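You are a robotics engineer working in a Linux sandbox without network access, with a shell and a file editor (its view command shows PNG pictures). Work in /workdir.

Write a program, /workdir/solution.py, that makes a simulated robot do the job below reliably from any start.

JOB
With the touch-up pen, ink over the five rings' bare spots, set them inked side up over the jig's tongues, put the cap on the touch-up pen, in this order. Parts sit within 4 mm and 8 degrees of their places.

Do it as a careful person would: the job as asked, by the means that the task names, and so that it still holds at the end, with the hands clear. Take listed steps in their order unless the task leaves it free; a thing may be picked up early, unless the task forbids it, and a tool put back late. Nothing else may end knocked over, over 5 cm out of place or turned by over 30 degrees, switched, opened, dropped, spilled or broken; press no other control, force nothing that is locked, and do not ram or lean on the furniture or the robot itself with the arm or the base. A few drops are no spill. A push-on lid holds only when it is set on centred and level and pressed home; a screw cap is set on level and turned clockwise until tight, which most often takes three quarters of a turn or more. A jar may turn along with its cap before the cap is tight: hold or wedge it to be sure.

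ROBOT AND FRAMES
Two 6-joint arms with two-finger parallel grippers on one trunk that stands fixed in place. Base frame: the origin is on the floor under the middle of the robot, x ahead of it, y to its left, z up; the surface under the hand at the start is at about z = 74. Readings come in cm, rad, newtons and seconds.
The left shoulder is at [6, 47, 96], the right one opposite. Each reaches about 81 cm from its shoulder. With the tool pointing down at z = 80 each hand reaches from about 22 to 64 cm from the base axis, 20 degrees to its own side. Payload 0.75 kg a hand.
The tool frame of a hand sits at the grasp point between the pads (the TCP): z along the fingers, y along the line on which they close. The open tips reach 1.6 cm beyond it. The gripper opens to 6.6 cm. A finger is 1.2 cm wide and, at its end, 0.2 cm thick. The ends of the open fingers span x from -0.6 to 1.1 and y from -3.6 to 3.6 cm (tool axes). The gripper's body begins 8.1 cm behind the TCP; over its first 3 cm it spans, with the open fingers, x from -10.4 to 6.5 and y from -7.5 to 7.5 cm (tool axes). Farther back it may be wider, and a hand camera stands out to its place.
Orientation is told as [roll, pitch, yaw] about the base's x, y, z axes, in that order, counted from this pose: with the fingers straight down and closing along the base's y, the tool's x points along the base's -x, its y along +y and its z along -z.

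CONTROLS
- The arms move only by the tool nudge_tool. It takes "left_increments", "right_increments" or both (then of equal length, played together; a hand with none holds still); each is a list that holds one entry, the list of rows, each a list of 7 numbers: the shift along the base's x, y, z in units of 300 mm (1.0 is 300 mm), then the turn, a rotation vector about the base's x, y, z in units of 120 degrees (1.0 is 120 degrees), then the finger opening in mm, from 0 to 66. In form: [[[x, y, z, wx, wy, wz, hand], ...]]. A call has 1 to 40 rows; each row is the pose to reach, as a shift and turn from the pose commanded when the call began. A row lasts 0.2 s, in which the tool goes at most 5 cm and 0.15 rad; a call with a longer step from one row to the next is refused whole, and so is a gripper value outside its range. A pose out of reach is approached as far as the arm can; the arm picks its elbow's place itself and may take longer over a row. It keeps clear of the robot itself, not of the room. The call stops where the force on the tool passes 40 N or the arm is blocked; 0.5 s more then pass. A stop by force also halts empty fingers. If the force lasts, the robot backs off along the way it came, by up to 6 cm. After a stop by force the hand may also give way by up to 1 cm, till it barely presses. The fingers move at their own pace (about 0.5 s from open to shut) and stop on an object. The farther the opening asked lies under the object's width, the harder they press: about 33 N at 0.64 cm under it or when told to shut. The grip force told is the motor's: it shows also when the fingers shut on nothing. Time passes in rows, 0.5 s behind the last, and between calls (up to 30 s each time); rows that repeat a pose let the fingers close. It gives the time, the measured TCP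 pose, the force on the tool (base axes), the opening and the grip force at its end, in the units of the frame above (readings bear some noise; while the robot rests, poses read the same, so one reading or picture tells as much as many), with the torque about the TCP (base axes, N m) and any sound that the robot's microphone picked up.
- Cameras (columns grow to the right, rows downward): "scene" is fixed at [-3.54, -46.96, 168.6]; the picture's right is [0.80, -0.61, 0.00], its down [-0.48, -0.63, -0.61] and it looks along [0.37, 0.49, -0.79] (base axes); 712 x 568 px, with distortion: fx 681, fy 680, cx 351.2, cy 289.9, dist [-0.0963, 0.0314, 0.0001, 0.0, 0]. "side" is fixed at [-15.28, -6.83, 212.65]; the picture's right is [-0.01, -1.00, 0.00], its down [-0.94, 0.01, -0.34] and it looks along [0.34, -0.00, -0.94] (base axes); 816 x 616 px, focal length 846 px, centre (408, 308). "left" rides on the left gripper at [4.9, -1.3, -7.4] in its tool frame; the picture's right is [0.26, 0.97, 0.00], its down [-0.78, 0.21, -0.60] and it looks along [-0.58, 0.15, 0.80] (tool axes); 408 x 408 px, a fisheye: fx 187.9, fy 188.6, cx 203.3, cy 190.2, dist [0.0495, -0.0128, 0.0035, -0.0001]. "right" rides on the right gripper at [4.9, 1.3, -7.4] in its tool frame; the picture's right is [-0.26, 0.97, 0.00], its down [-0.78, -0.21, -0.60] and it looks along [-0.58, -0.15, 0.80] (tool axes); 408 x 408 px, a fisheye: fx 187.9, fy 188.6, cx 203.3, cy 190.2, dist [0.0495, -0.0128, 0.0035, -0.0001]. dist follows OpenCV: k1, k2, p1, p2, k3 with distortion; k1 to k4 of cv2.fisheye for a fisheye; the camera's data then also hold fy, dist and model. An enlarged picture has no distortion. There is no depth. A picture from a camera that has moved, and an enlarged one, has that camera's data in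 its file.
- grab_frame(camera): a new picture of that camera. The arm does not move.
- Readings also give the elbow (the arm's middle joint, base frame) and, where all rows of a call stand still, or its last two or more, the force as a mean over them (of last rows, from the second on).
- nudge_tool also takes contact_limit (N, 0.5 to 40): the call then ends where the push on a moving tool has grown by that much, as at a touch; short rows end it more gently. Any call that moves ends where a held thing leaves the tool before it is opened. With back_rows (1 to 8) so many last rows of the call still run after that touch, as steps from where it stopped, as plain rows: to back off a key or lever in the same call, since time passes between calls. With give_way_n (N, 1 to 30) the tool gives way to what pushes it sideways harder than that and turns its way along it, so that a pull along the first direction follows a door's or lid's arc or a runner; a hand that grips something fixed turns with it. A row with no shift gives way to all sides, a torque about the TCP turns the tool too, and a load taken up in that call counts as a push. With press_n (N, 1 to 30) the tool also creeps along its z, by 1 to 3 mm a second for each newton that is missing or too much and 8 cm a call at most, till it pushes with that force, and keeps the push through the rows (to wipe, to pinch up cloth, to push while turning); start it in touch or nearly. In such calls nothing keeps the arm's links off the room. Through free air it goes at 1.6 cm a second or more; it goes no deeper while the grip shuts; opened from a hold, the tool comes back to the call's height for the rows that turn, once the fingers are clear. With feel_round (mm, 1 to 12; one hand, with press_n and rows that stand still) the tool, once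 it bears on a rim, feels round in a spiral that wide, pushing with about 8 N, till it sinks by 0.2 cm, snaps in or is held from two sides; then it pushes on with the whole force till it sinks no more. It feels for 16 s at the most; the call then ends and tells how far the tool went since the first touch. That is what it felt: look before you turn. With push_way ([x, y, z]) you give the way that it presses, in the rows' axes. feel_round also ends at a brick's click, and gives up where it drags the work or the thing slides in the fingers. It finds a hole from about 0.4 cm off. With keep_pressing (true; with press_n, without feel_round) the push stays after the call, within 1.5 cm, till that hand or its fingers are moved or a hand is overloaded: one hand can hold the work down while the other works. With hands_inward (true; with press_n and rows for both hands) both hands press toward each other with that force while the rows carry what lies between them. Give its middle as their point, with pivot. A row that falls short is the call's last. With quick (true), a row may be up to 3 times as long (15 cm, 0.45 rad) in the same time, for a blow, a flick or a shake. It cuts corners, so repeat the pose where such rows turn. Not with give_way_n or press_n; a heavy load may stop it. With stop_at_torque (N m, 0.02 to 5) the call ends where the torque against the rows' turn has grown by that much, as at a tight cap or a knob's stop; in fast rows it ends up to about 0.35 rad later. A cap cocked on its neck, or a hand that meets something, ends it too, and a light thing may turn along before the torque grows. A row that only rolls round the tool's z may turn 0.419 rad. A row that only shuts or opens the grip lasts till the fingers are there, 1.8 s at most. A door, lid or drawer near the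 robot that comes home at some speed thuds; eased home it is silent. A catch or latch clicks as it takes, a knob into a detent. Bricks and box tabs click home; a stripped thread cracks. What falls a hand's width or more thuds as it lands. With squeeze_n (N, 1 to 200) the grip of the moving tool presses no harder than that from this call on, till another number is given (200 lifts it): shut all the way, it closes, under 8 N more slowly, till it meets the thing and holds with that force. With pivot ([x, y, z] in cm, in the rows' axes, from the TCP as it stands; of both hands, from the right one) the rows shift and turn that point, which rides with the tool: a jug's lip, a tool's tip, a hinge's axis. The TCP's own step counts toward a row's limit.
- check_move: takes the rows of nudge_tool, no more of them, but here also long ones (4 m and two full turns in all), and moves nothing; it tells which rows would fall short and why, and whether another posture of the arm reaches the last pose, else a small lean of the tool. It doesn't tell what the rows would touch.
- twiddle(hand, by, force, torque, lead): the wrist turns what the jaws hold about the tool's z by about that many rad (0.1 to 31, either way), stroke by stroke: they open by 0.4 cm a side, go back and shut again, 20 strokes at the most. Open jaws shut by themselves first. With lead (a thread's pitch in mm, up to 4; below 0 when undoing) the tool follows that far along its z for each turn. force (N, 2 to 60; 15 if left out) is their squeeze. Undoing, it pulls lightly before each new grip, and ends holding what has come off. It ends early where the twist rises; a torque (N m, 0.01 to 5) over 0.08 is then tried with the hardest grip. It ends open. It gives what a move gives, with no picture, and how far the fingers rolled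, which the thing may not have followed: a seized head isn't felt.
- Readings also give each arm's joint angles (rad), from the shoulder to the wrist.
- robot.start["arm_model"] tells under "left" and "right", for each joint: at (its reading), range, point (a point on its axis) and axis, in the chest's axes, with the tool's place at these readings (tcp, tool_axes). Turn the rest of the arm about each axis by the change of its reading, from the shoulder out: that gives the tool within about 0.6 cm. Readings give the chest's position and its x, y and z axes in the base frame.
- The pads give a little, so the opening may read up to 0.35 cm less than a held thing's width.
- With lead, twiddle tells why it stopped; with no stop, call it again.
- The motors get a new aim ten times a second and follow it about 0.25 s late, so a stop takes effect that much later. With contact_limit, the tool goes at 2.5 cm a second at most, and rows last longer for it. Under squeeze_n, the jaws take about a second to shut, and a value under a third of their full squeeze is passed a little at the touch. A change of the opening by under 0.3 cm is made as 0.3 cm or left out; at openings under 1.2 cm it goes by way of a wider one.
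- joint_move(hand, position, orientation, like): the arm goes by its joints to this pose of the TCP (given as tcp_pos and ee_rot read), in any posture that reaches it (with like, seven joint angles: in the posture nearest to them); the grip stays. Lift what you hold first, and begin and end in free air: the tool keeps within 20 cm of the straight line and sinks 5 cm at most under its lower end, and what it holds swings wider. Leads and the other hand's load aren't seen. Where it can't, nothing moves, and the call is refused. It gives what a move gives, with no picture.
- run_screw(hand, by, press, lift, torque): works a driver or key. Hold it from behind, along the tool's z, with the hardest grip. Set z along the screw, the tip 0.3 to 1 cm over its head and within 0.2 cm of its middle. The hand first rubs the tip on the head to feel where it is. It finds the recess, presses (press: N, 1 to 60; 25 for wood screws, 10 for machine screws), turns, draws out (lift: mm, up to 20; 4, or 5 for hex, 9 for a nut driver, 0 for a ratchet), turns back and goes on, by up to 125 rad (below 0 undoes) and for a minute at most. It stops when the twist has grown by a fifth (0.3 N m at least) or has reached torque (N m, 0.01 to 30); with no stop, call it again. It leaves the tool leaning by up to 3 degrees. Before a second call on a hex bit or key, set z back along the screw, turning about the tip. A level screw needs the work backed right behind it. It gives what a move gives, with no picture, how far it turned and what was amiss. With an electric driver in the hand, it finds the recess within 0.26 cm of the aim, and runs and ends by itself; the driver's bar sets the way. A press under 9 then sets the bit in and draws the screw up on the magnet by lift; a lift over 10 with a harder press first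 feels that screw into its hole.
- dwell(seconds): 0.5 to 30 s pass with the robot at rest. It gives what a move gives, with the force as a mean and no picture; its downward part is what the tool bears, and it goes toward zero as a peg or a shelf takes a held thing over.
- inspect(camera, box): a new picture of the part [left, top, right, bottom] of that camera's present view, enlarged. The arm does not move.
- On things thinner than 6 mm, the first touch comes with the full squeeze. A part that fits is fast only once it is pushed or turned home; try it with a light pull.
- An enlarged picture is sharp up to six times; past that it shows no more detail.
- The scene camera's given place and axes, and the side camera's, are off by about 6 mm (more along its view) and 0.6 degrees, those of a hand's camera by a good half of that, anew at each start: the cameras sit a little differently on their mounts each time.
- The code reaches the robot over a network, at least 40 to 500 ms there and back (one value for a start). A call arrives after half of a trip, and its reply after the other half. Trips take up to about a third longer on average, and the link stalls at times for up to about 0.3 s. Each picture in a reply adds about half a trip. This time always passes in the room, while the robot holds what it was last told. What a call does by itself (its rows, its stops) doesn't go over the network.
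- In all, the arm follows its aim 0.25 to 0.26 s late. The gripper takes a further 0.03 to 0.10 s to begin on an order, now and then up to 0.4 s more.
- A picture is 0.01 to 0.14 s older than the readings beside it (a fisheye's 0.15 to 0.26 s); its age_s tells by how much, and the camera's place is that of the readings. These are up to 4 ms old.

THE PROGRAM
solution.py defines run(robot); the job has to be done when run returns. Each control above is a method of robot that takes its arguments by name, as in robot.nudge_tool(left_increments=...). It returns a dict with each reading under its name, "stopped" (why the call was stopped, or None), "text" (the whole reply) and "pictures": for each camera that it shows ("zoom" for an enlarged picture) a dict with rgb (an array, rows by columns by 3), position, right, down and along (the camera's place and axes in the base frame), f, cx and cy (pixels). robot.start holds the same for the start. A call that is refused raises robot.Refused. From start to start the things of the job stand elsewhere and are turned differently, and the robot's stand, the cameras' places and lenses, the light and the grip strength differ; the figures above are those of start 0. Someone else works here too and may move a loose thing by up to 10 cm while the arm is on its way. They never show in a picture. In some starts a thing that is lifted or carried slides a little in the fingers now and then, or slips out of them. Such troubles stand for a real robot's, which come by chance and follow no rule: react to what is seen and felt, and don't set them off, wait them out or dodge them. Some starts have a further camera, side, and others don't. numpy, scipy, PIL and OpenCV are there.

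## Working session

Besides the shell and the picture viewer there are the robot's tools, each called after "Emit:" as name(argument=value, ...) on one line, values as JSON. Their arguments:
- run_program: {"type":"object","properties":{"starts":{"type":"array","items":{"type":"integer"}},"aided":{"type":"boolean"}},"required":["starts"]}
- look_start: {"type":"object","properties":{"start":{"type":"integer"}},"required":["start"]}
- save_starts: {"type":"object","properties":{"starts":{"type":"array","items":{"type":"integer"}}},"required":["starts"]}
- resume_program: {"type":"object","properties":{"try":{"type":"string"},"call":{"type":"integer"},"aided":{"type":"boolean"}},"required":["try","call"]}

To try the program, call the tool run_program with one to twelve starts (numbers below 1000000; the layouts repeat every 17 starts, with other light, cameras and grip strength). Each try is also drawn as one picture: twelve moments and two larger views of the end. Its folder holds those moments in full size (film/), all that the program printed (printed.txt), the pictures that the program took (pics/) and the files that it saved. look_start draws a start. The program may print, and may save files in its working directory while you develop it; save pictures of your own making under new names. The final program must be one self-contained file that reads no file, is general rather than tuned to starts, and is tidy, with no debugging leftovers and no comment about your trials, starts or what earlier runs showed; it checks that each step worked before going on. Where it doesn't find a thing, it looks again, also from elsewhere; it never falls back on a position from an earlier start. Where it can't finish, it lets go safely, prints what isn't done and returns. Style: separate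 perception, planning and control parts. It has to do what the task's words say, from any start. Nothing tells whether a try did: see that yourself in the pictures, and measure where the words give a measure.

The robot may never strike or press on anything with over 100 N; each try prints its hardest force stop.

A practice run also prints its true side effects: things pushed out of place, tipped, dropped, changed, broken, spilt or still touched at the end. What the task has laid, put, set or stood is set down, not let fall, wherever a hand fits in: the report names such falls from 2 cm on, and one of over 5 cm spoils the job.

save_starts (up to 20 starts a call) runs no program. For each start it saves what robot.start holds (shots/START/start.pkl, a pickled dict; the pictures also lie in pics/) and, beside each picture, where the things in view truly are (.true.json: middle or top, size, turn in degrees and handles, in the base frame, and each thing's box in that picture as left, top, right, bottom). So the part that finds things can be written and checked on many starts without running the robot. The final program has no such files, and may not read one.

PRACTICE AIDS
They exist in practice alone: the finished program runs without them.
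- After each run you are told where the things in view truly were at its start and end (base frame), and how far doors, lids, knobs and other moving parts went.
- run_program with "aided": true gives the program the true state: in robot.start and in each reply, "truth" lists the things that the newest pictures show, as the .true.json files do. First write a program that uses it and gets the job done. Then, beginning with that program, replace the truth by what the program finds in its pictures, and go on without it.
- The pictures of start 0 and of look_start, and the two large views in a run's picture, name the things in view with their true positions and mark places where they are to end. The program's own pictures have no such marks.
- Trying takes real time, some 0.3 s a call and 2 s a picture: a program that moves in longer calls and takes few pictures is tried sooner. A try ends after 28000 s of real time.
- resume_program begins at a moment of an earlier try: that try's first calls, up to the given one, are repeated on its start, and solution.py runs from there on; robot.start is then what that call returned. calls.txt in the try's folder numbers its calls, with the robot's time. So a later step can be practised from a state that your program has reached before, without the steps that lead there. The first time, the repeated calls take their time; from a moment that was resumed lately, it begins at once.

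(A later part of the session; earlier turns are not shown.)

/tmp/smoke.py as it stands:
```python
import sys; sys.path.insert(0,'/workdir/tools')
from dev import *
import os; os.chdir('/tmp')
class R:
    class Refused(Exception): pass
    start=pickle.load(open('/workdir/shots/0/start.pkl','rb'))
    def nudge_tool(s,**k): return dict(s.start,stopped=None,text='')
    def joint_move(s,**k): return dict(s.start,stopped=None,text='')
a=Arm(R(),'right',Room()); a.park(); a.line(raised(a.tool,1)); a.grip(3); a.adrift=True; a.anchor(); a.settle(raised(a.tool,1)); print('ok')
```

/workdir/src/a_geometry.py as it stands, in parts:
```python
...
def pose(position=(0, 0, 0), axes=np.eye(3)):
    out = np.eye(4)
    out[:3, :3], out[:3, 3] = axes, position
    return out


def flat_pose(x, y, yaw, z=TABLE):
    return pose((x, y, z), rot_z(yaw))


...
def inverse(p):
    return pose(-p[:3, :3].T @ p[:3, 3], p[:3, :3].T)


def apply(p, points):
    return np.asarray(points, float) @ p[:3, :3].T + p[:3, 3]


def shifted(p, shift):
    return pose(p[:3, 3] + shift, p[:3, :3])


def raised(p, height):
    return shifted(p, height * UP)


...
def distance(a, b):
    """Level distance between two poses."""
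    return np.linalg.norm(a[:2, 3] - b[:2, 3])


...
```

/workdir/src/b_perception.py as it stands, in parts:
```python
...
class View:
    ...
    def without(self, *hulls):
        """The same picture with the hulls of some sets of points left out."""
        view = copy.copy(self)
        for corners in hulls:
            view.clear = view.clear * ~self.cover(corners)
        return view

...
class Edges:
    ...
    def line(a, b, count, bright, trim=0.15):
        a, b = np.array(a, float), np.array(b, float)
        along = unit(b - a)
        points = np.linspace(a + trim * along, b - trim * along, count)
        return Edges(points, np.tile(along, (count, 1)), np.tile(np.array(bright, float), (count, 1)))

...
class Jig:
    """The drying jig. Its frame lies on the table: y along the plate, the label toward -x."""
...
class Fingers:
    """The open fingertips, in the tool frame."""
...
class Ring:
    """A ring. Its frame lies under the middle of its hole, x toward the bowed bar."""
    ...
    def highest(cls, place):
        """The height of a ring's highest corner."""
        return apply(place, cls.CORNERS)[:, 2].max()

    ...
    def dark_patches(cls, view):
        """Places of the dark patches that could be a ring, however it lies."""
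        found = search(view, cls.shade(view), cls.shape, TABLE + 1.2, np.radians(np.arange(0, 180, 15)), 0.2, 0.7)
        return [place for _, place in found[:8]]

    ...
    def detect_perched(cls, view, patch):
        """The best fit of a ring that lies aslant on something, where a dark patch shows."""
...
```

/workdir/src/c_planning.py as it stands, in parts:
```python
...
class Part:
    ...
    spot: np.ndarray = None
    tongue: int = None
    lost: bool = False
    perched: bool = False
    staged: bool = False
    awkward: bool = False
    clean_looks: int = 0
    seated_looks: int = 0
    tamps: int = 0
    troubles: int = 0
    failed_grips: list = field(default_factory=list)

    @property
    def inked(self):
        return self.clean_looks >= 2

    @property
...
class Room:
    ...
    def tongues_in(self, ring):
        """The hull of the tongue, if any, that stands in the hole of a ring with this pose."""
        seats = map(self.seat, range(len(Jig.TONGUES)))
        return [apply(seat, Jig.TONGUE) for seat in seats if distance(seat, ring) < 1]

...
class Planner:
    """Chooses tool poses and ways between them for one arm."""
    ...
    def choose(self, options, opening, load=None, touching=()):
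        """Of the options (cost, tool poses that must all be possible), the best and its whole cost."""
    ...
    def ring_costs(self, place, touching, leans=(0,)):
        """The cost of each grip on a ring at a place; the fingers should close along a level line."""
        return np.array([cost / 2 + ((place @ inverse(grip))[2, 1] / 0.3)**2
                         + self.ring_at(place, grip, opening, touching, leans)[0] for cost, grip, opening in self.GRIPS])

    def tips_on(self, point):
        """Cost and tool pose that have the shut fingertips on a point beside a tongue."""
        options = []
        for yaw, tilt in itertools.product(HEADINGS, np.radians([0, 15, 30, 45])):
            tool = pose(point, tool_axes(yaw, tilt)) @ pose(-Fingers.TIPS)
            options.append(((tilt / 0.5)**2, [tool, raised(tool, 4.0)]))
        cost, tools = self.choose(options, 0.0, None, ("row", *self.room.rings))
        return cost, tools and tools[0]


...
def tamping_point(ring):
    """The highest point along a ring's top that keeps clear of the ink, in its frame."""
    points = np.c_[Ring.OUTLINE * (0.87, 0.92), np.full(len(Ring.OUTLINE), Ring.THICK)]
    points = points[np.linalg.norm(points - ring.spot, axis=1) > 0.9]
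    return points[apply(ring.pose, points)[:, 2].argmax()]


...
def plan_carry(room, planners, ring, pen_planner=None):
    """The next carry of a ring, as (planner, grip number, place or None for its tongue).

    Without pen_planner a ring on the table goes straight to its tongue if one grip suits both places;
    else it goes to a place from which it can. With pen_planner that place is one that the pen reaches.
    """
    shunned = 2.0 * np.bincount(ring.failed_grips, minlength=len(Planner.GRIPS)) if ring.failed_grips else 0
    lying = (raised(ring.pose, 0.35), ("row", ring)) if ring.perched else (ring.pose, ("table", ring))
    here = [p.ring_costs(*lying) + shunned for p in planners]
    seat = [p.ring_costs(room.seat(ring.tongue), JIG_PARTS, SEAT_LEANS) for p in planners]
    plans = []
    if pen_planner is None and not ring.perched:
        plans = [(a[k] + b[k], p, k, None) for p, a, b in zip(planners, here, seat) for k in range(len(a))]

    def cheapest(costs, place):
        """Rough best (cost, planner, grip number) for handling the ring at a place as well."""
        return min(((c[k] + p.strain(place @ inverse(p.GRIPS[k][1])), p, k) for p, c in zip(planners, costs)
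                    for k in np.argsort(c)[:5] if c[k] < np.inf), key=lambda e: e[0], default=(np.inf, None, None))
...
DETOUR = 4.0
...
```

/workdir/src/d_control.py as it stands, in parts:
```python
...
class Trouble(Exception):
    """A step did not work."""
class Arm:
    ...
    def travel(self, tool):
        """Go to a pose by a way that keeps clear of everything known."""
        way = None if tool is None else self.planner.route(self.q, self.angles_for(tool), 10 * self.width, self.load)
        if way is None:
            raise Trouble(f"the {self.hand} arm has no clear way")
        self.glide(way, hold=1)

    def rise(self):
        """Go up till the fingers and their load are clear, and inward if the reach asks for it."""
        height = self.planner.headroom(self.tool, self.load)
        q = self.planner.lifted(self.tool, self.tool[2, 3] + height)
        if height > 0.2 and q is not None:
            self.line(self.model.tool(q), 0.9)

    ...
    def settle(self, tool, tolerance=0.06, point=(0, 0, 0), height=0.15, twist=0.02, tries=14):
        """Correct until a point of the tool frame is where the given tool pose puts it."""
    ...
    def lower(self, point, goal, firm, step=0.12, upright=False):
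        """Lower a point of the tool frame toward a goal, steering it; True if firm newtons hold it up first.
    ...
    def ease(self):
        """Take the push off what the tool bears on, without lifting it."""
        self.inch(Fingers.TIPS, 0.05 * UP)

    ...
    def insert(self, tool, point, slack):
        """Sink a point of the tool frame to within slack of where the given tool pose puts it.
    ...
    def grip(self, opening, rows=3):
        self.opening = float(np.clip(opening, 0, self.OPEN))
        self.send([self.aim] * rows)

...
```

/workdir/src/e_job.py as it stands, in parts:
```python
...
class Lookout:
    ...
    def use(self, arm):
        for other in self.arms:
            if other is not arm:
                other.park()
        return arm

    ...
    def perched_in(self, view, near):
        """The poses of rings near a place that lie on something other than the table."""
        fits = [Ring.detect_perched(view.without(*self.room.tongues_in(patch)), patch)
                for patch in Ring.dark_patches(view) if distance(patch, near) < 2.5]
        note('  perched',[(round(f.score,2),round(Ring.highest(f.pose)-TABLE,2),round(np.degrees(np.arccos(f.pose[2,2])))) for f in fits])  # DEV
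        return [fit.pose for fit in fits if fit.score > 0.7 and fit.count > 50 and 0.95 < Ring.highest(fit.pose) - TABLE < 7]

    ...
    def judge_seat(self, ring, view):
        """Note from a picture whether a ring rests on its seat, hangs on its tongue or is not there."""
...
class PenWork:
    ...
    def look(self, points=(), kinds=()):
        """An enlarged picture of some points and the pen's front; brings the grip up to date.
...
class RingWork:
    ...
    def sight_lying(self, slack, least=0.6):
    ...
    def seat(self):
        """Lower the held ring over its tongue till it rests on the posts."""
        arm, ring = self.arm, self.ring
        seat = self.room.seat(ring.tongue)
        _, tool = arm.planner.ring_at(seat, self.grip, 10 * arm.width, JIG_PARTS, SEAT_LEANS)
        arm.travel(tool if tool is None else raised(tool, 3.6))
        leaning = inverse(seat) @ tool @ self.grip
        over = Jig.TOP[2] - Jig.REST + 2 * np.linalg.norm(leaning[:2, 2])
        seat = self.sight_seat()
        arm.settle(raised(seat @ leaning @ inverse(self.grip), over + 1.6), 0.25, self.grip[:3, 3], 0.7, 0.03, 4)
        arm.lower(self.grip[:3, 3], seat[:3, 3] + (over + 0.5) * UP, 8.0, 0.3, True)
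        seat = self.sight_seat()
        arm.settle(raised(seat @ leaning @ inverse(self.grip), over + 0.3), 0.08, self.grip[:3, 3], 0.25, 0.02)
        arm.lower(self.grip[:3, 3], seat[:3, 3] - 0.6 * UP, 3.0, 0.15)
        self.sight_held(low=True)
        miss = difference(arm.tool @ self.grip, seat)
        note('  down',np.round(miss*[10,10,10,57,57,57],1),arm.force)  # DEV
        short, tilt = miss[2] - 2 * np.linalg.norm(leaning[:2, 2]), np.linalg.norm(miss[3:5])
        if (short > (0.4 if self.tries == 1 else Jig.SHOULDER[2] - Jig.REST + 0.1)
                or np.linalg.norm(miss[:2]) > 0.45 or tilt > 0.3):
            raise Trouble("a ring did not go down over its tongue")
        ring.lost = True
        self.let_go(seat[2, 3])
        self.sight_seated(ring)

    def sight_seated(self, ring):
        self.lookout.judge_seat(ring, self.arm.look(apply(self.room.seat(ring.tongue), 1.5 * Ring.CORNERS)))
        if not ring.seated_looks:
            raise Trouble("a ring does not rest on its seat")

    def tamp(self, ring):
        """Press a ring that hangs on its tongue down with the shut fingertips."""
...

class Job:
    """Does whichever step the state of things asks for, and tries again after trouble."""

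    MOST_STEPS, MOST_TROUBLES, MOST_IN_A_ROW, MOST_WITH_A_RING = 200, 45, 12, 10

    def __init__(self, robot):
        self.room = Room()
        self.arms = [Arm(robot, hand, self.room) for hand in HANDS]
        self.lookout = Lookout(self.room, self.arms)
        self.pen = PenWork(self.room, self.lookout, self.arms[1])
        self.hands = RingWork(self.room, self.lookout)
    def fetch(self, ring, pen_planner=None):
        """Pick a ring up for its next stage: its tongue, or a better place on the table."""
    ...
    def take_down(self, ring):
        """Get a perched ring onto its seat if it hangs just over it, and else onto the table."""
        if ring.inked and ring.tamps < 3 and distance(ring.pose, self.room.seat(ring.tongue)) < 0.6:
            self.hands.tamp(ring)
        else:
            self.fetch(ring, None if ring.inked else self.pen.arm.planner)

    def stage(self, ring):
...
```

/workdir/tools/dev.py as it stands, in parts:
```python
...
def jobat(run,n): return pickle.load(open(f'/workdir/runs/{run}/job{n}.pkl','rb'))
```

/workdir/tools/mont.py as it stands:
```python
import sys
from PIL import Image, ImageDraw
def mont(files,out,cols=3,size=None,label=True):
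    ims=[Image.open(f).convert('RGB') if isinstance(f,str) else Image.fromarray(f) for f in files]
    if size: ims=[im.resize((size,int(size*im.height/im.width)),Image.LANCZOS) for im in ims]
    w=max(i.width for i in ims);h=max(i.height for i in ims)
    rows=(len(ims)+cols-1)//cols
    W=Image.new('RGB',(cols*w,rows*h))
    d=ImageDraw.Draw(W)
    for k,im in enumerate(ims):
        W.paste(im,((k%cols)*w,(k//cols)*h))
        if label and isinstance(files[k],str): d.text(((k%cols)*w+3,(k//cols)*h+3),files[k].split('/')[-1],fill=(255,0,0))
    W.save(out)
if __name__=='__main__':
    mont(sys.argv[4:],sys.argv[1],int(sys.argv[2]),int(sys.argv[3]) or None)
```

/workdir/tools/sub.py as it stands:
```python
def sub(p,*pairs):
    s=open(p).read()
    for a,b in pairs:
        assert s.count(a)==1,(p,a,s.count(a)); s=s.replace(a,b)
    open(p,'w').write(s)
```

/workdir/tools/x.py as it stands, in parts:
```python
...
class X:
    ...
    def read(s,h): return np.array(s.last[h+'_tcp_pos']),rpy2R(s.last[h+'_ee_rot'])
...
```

View /tmp/m.png

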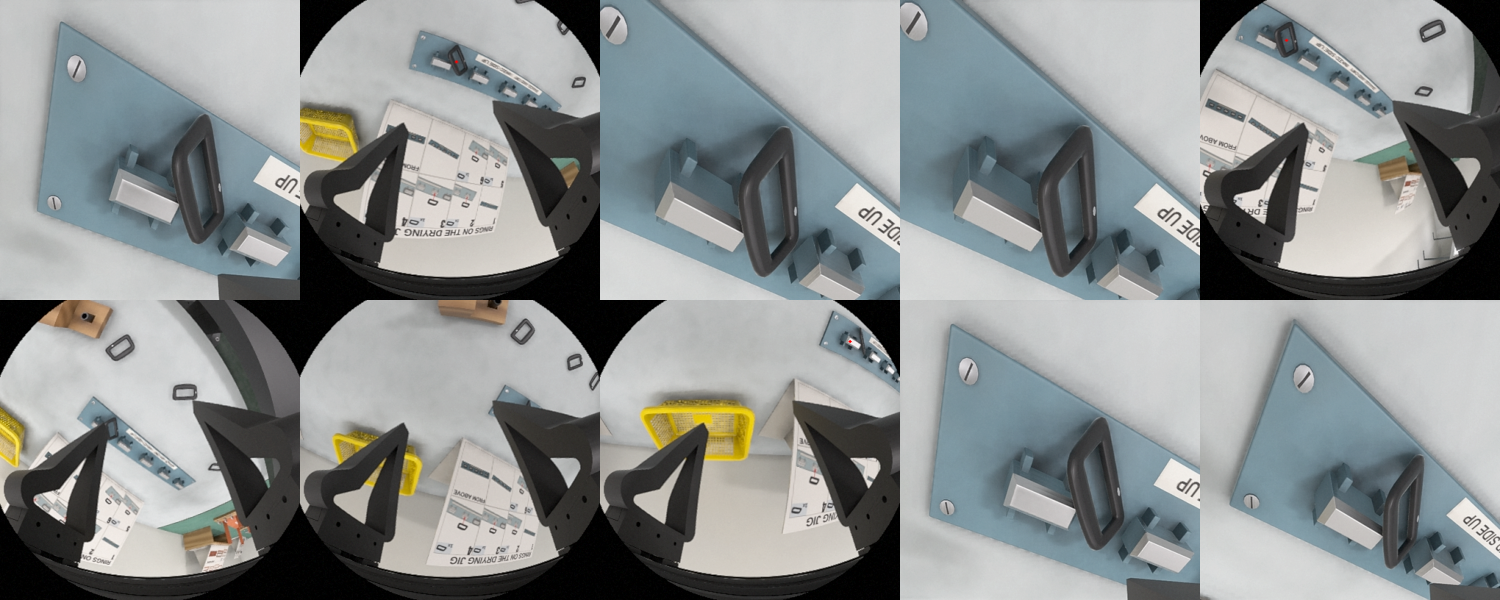

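```bash
cd /workdir && cat > /tmp/e6.py <<'E'
import sys; sys.path.insert(0,'tools')
from sub import sub
s=open('src/e_job.py').read()
old=s[s.index('        self.sight_seated(ring)\n\n    def sight_seated'):s.index('\n\nclass Job')]
sub('src/e_job.py',(old,'''        self.lookout.judge_seat(ring, arm.look(apply(seat, 1.5 * Ring.CORNERS)))
        if not ring.seated_looks:
            raise Trouble("a ring does not rest on its seat")

    def poke(self, ring, point, height, pull=0.0):
        """Lower the shut fingertips on a point of a perched ring to a height, and pull them to the front."""
        self.ring, ring.pokes = ring, ring.pokes + 1
        step = -self.room.jig[:3, 0]
        goal = np.r_[apply(ring.pose, point)[:2], height]
        costs = [(*arm.planner.tips_on(goal, pull * step), arm) for arm in self.lookout.arms]
        _, tool, arm = min(costs, key=lambda entry: entry[0])
        self.arm, arm.opening = self.lookout.use(arm), 44.0
        arm.travel(tool if tool is None else raised(tool, 4.5))
        self.sight_lying(0.4)
        ring.lost, goal[:2] = True, apply(ring.pose, point)[:2]
        arm.grip(0)
        over = np.r_[goal[:2], Ring.highest(ring.pose) + 0.6]
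        arm.settle(shifted(tool, over - apply(tool, Fingers.TIPS)), 0.1, Fingers.TIPS, 0.3, 0.1)
        if arm.lower(Fingers.TIPS, goal, 5.0, 0.15):
            arm.ease()
        tool = arm.tool
        for gone in np.arange(1.0, pull + 1):
            arm.line(shifted(tool, gone * step), 0.6)
            if np.linalg.norm(arm.force) > 15:
                break
        arm.rise()
        arm.grip(44)
'''),
('''        """Get a perched ring onto its seat if it hangs just over it, and else onto the table."""
        if ring.inked and ring.tamps < 3 and distance(ring.pose, self.room.seat(ring.tongue)) < 0.6:
            self.hands.tamp(ring)
        else:
            self.fetch(ring, None if ring.inked else self.pen.arm.planner)
''','''        """Press a ring that hangs on its tongue home. Else carry it to the table, or first pull it free."""
        seat = self.room.seat(ring.tongue)
        if ring.inked and ring.pokes < 3 and distance(ring.pose, seat) < 0.6:
            return self.hands.poke(ring, tamping_point(ring), seat[2, 3] + Ring.THICK + 0.15)
        if ring.pokes > 8:
            ring.troubles = self.MOST_WITH_A_RING
        elif min(arm.planner.taking_costs(ring).min() for arm in self.arms) < 3 * DETOUR:
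            self.fetch(ring, None if ring.inked else self.pen.arm.planner)
        else:
            height = max(ring.pose[2, 3] - 0.7, TABLE + Jig.HEIGHT + 0.4)
            self.hands.poke(ring, np.zeros(3), height, max(apply(inverse(seat), ring.pose[:3, 3])[0] + 5, 3))
'''),
('''        fits = [Ring.detect_perched(view.without(*self.room.tongues_in(patch)), patch)
                for patch in Ring.dark_patches(view) if distance(patch, near) < 2.5]
''','''        patches = [patch for patch in Ring.dark_patches(view) if distance(patch, near) < 2.5] or [flat_pose(*near[:2, 3], 0)]
        fits = [Ring.detect_perched(view.without(*self.room.tongues_in(patch)), patch) for patch in patches]
'''),
('0.95 < Ring.highest','0.8 < Ring.highest'))
sub('src/c_planning.py',('    tamps: int = 0','    pokes: int = 0'),
('''    def tips_on(self, point):
        """Cost and tool pose that have the shut fingertips on a point beside a tongue."""
''','''    def taking_costs(self, ring):
        """The cost of each grip for taking a ring up; one that has failed on it costs more."""
        shunned = 2.0 * np.bincount(np.array(ring.failed_grips, int), minlength=len(self.GRIPS))
        if ring.perched:
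            return shunned + self.ring_costs(raised(ring.pose, 0.35), ("row", ring))
        return shunned + self.ring_costs(ring.pose, ("table", ring))

    def tips_on(self, point, pull):
        """Cost and tool pose that have the shut fingertips on a point beside a tongue, with room for a pull."""
'''),
('''[tool, raised(tool, 4.0)]))
        cost, tools = self.choose(options, 0.0''','''[shifted(tool, k * pull / 4) for k in range(5)] + [raised(tool, 4.5)]))
        cost, tools = self.choose(options, 0.0'''),
('''    shunned = 2.0 * np.bincount(ring.failed_grips, minlength=len(Planner.GRIPS)) if ring.failed_grips else 0
    lying = (raised(ring.pose, 0.35), ("row", ring)) if ring.perched else (ring.pose, ("table", ring))
    here = [p.ring_costs(*lying) + shunned for p in planners]
''','''    here = [p.taking_costs(ring) for p in planners]
'''))
E
python /tmp/e6.py; python /tmp/smoke.py | tail -3; cat > /tmp/d4.py <<'E'
import sys,glob,re; sys.path.insert(0,'tools')
from dev import *
job=jobat('054_start5',365); room=job.room
for ring in room.rings:
    print(ring.tongue,ring.perched,apply(inverse(room.jig),ring.pose[:3,3]),ring.pose[:3,2])
    if ring.perched:
        print([a.planner.taking_costs(ring).min() for a in job.arms])
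        h=max(ring.pose[2,3]-.7,TABLE+1.1)
        print([a.planner.tips_on(np.r_[ring.pose[:2,3],h],-4*room.jig[:3,0])[0] for a in job.arms])
E
python /tmp/d4.py
```

```text
ok
4 True [ -1.05 -12.75   1.6 ] [-0.52  0.52  0.68]
[np.float64(inf), np.float64(inf)]
[np.float64(1.0555876032138483), inf]
2 True [ 3.52 -4.68  0.46] [0. 0. 1.]
[np.float64(inf), np.float64(inf)]
[np.float64(3.176720039028263), inf]
3 True [-0.6  -5.56  2.14] [-0.66  0.24  0.72]
[np.float64(inf), np.float64(inf)]
[inf, inf]
1 True [ 0.22 10.79  1.92] [0.11 0.53 0.84]
[np.float64(inf), np.float64(inf)]
[np.float64(1.0004447164948544), inf]
0 True [ 0.2  15.21  1.72] [0.02 0.   1.  ]
[np.float64(0.9395203442788862), np.float64(inf)]
[inf, inf]
```

```bash
cd /workdir; ls; wc -l src/*.py; cat tools/exp.py; cat tools/build.py; cat tools/dev.py
```

```text
pics
runs
shots
solution.py
src
start0
tools
   226 src/a_geometry.py
   730 src/b_perception.py
   469 src/c_planning.py
   329 src/d_control.py
   836 src/e_job.py
  2590 total
from dev import *
def mend(job):
    for _ in range(10):
        try:
            if job.hands.grip is None and not any(r.lost or r.perched for r in job.room.rings): return True
            step=job.next_step(); job.log(step); step[0](*step[1:])
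        except Trouble as e:
            note('TROUBLE',e,[f.name for f in traceback.extract_tb(e.__traceback__)][1:]); job.recover()
def go(robot):
    run_=open('/workdir/tools/run.txt').read().strip()
    job=load_job(robot,run_,'survey.pkl')
    room,hands,lookout=job.room,job.hands,job.lookout
    rng=np.random.default_rng(int(run_[-1])+10)
    for r in room.rings: r.clean_looks=2
    for k in range(12):
        ring=room.rings[k%5]
        if ring.seated_looks or ring.lost or ring.perched: continue
        try:
            job.fetch(ring)
            arm=hands.arm
            near=k>=5
            for _ in range(20):
                if near: P=room.seat(ring.tongue)@pose((rng.uniform(-.3,.3),rng.choice([-1,1])*rng.uniform(.25,.5),1.9),rot_z(rng.uniform(-.1,.1)))
                else: P=room.seat(ring.tongue)@pose((rng.uniform(-2.5,1.),rng.uniform(-3.5,3.5),rng.uniform(2.5,4)),rot_z(rng.uniform(-.6,.6)))
                if arm.planner.strain(P@inverse(hands.grip))<10: break
            arm.travel(raised(P,2)@inverse(hands.grip)); arm.line(P@inverse(hands.grip))
            hands.forget(TABLE); arm.grip(66,6); arm.rise(); ring.lost=True
            arm.look(); t=min([t for t in arm.last_truth if t['name']=='coated ring'],key=lambda t:np.linalg.norm(t['centre'][:2]-P[:2,3]))
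            note('DROP',k,apply(inverse(room.jig),t['centre']),t.get('tilt'),len(LOG))
        except Trouble as e:
            note('TROUBLE',e); job.recover()
        note('MENDED',mend(job))
run=runner(go)
"""build.py final|dev : write /workdir/solution.py"""
import sys,glob,re
if sys.argv[1]=='dev':
    open('/workdir/solution.py','w').write("import sys; sys.path.insert(0,'/workdir/tools')\nfrom exp import run\n")
else:
    out=[]
    for f in sorted(glob.glob('/workdir/src/[a-e]_*.py')):
        lines=[l for l in open(f).read().splitlines() if not l.rstrip().endswith('# DEV')]
        out.append('\n'.join(lines).strip('\n'))
    text='\n\n\n'.join(out)+'\n'
    text=re.sub(r'\n\n(class Trouble)',r'\n\n\1',text)
    assert 'DEV' not in text and 'open(' not in text
    compile(text,'solution.py','exec')
    open('/workdir/solution.py','w').write(text)
    print(len(text.splitlines()),'lines')
"""dev helpers on top of src"""
import sys,pickle; sys.path[:0]=['/workdir/src','/workdir/tools']
from e_job import *
import d_control
from PIL import Image
np.set_printoptions(precision=2,suppress=True,linewidth=170)
D=np.radians
LOG=[]
def keep(v,tag,**kw):
    LOG.append(dict(tag=tag,view=pack(v),**kw)); return v
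def pack(v):
    d=dict(v.__dict__); d['rgb']=v.rgb.astype(np.uint8); d.pop('grey'); return d
def unpack(d):
    v=View.__new__(View); v.__dict__.update(d); v.__dict__.pop('eye',None); v.mount=inverse(v.tool)@v.camera; v.rgb=d['rgb'].astype(np.float32); v.grey=v.rgb.mean(2); return v
def save(**kw): pickle.dump(dict(log=LOG,moves=d_control.MOVES,**kw),open('log.pkl','wb'))
def load(run):
    d=pickle.load(open(f'/workdir/runs/{run}/log.pkl','rb'))
    for e in d['log']: e['view']=unpack(e['view'])
    return d
def truth(r,name): return [t for t in r['truth'] if t['name']==name]
def draw(v,pts=None,scale=1.5,gamma=1,pts2=None,mask=False,text=None):
    im=np.clip(255*(v.rgb/255)**gamma,0,255).astype(np.uint8)
    if mask: im[v.clear==0]=im[v.clear==0]*[1,.5,.5]+[0,0,60]
    im=cv2.resize(im,None,fx=scale,fy=scale,interpolation=cv2.INTER_CUBIC)
    for P,c in((pts,(255,0,0)),(pts2,(0,255,0))):
        if P is not None and len(P):
            for u in np.clip(v.project(np.atleast_2d(P)),-999,999): cv2.circle(im,(int(u[0]*scale*16-8),int(u[1]*scale*16-8)),14,c,-1,cv2.LINE_AA,4)
    if text: cv2.putText(im,text,(4,14),0,.45,(255,0,255),1,cv2.LINE_AA)
    return im
def cube(c,h): return np.array(c)+np.array(list(itertools.product((-1,1),repeat=3)))*h
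def aim_cam(arm,eye,yaw,tilt):
    T=pose((0,0,0),tool_axes(yaw,tilt)); return shifted(T,np.array(eye)-(T@arm.model.mount)[:3,3])
def calibrate(arm,jig):
    s=1 if arm.hand=='left' else -1
    for yaw,tilt,back,h,dy in ((20,10,16,28,4),(55,20,16,26,8),(-10,20,16,24,10),(10,35,14,20,6),(35,5,8,26,10),(85,12,8,25,12),(-30,10,10,28,14),(45,35,12,17,0),(20,15,10,18,12),(60,25,14,20,-4)):
        yaw=-s*D(yaw); c=jig[:3,3]+[0,s*dy,0]
        for k in range(14):
            T=aim_cam(arm,c-np.array([np.cos(yaw),np.sin(yaw),0])*back+[-k*.5,s*k*1.5,h],yaw,D(tilt)); q=arm.model.solve(T)
            if q is not None and q[2]>.55 and q[4]>.35 and T[0,3]<jig[0,3]+2: break
        else: print('no view'); continue
        arm.glide([q],hold=1); v=keep(arm.look(),'cal',hand=arm.hand)
        first=len(arm.model.sightings)<3
        f=Jig.fit(v,jig,np.r_[[3]*3,[.1]*3] if first else np.r_[[.4]*3,[.015]*3],(20,14,10,6,4,2.5,2) if first else (8,4,2.5,2))
        if f.score>.7: arm.model.learn_jig(arm.q,f.pose,f.covariance)
def dump_arms(*arms,name='arms.pkl',**kw):
    out=[]
    for a in arms: d=dict(a.__dict__); d.pop('robot'); d.pop('reply',None); out.append(d)
    pickle.dump((out,kw),open(name,'wb'))
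def load_arms(robot,run):
    out,kw=pickle.load(open(f'/workdir/runs/{run}/arms.pkl','rb')); A=[]
    for d in out: a=Arm.__new__(Arm); a.__dict__.update(d); a.robot=robot; A.append(a)
    return A,kw
def triangulate(obs):
    A=np.zeros((3,3));b=np.zeros(3)
    for v,uv in obs:
        r=v.rays(np.array(uv,float)); M=np.eye(3)-np.outer(r,r); A+=M; b+=M@v.eye
    X=np.linalg.solve(A,b); return X,[np.round(v.project(X)-uv,1) for v,uv in obs]

import traceback,time,builtins
NOTES=[]
def note(*a):
    open('notes.txt','a').write(' '.join(str(x) for x in a)+'\n')
_look=Arm.look
def look(self,*a,**k):
    v=_look(self,*a,**k); f=sys._getframe(1); names=[]
    while f and len(names)<3: names.append(f.f_code.co_name); f=f.f_back
    keep(v,'/'.join(names[::-1]),hand=self.hand,truth=self.last_truth,t=self.reply.get('time_s')); return v
Arm.look=look
def dump_job(job,name='job.pkl'):
    rs=[(a.robot,a.reply) for a in job.arms]
    for a in job.arms: a.robot=None; a.reply={}
    pickle.dump(job,open(name,'wb'))
    for a,r in zip(job.arms,rs): a.robot,a.reply=r
def load_job(robot,run,name='job.pkl'):
    job=pickle.load(open(f'/workdir/runs/{run}/{name}','rb'))
    for a in job.arms:
        a.robot=robot; a.pictured=None; a.heard=''
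        if a.lag_error.ndim==2: a.lag_error=a.lag_error.mean(0)
    if 'pen_stands' in job.room.__dict__:
        job.room.pen_foot=Holder.HOLE; job.pen=PenWork(job.room,job.lookout,job.arms[1])
    for a in job.arms: a.reply={}
    for r in job.room.rings:
        if r.__dict__.pop('seated',False): r.seated_looks=1
    return job
def ring_truth(ts): return [flat_pose(*t['centre'][:2],D(t['yaw']+90))@pose((-.2,0,0)) for t in ts if t['name']=='coated ring']

from mont import mont
IMS=[]
def trace(self,v,ring,area):
    g=np.stack(np.meshgrid(np.linspace(-.5,.5,80),np.linspace(.5,-.5,80),[0]),-1)[:,:,0]+ring.spot
    im=np.clip(v.warp(v.rgb,apply(ring.pose,g))*1.3,0,255).astype(np.uint8)
    cv2.putText(im,'%d %.1f'%(ring.tongue,100*area),(2,10),0,.35,(255,0,255),1,cv2.LINE_AA); IMS.append(im)
    note('ring',ring.tongue,'area %.2f'%(100*area),'t',self.arm.reply['time_s'])
PenWork.trace=trace
class Counted:
    n=0
    def __init__(s,r): s.r=r; s.start=r.start; s.Refused=r.Refused
    def __getattr__(s,name):
        f=getattr(s.r,name)
        def g(**k):
            out=f(**k); Counted.n+=1; return out
        return g
def runner(go):
    def run(robot):
        try: go(Counted(robot))
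        finally:
            save(start=robot.start)
            if IMS: mont(IMS,'m.png',12)
    return run

JOBS=[]
def log(self,step):
    arm=max(self.arms,key=lambda a:a.reply.get('time_s',0))
    note('STEP',step[0].__name__,*[r.tongue for r in step[1:]],'t',arm.reply.get('time_s'),'look',len(LOG),'call',Counted.n)
    if step[0].__name__!='survey': dump_job(self,'job%d.pkl'%Counted.n)
    JOBS[:]=[self]
    if step[0].__name__!='survey' and not os.path.exists('survey.pkl'): dump_job(self,'survey.pkl')
import os
Job.log=log

def crop(v,P,pts=None,pts2=None,size=300,text='',corners=None,wide=.65,gamma=.7):
    u=v.project(apply(P,Ring.CORNERS if corners is None else corners)); c=u.mean(0); h=np.ptp(u,axis=0).max()*wide
    s=size/(2*h); im=draw(v,pts,scale=s,gamma=gamma,pts2=pts2); im=np.pad(im,((size,size),(size,size),(0,0)))
    x,y=(c*s).astype(int)+size; im=im[y-size//2:y+size//2,x-size//2:x+size//2].copy(); cv2.putText(im,text,(4,14),0,.45,(255,0,255),1,cv2.LINE_AA); return im
def opts(v,P): return apply(P,Ring.outline(apply(inverse(P),v.eye),2).points)
def jobat(run,n): return pickle.load(open(f'/workdir/runs/{run}/job{n}.pkl','rb'))
```

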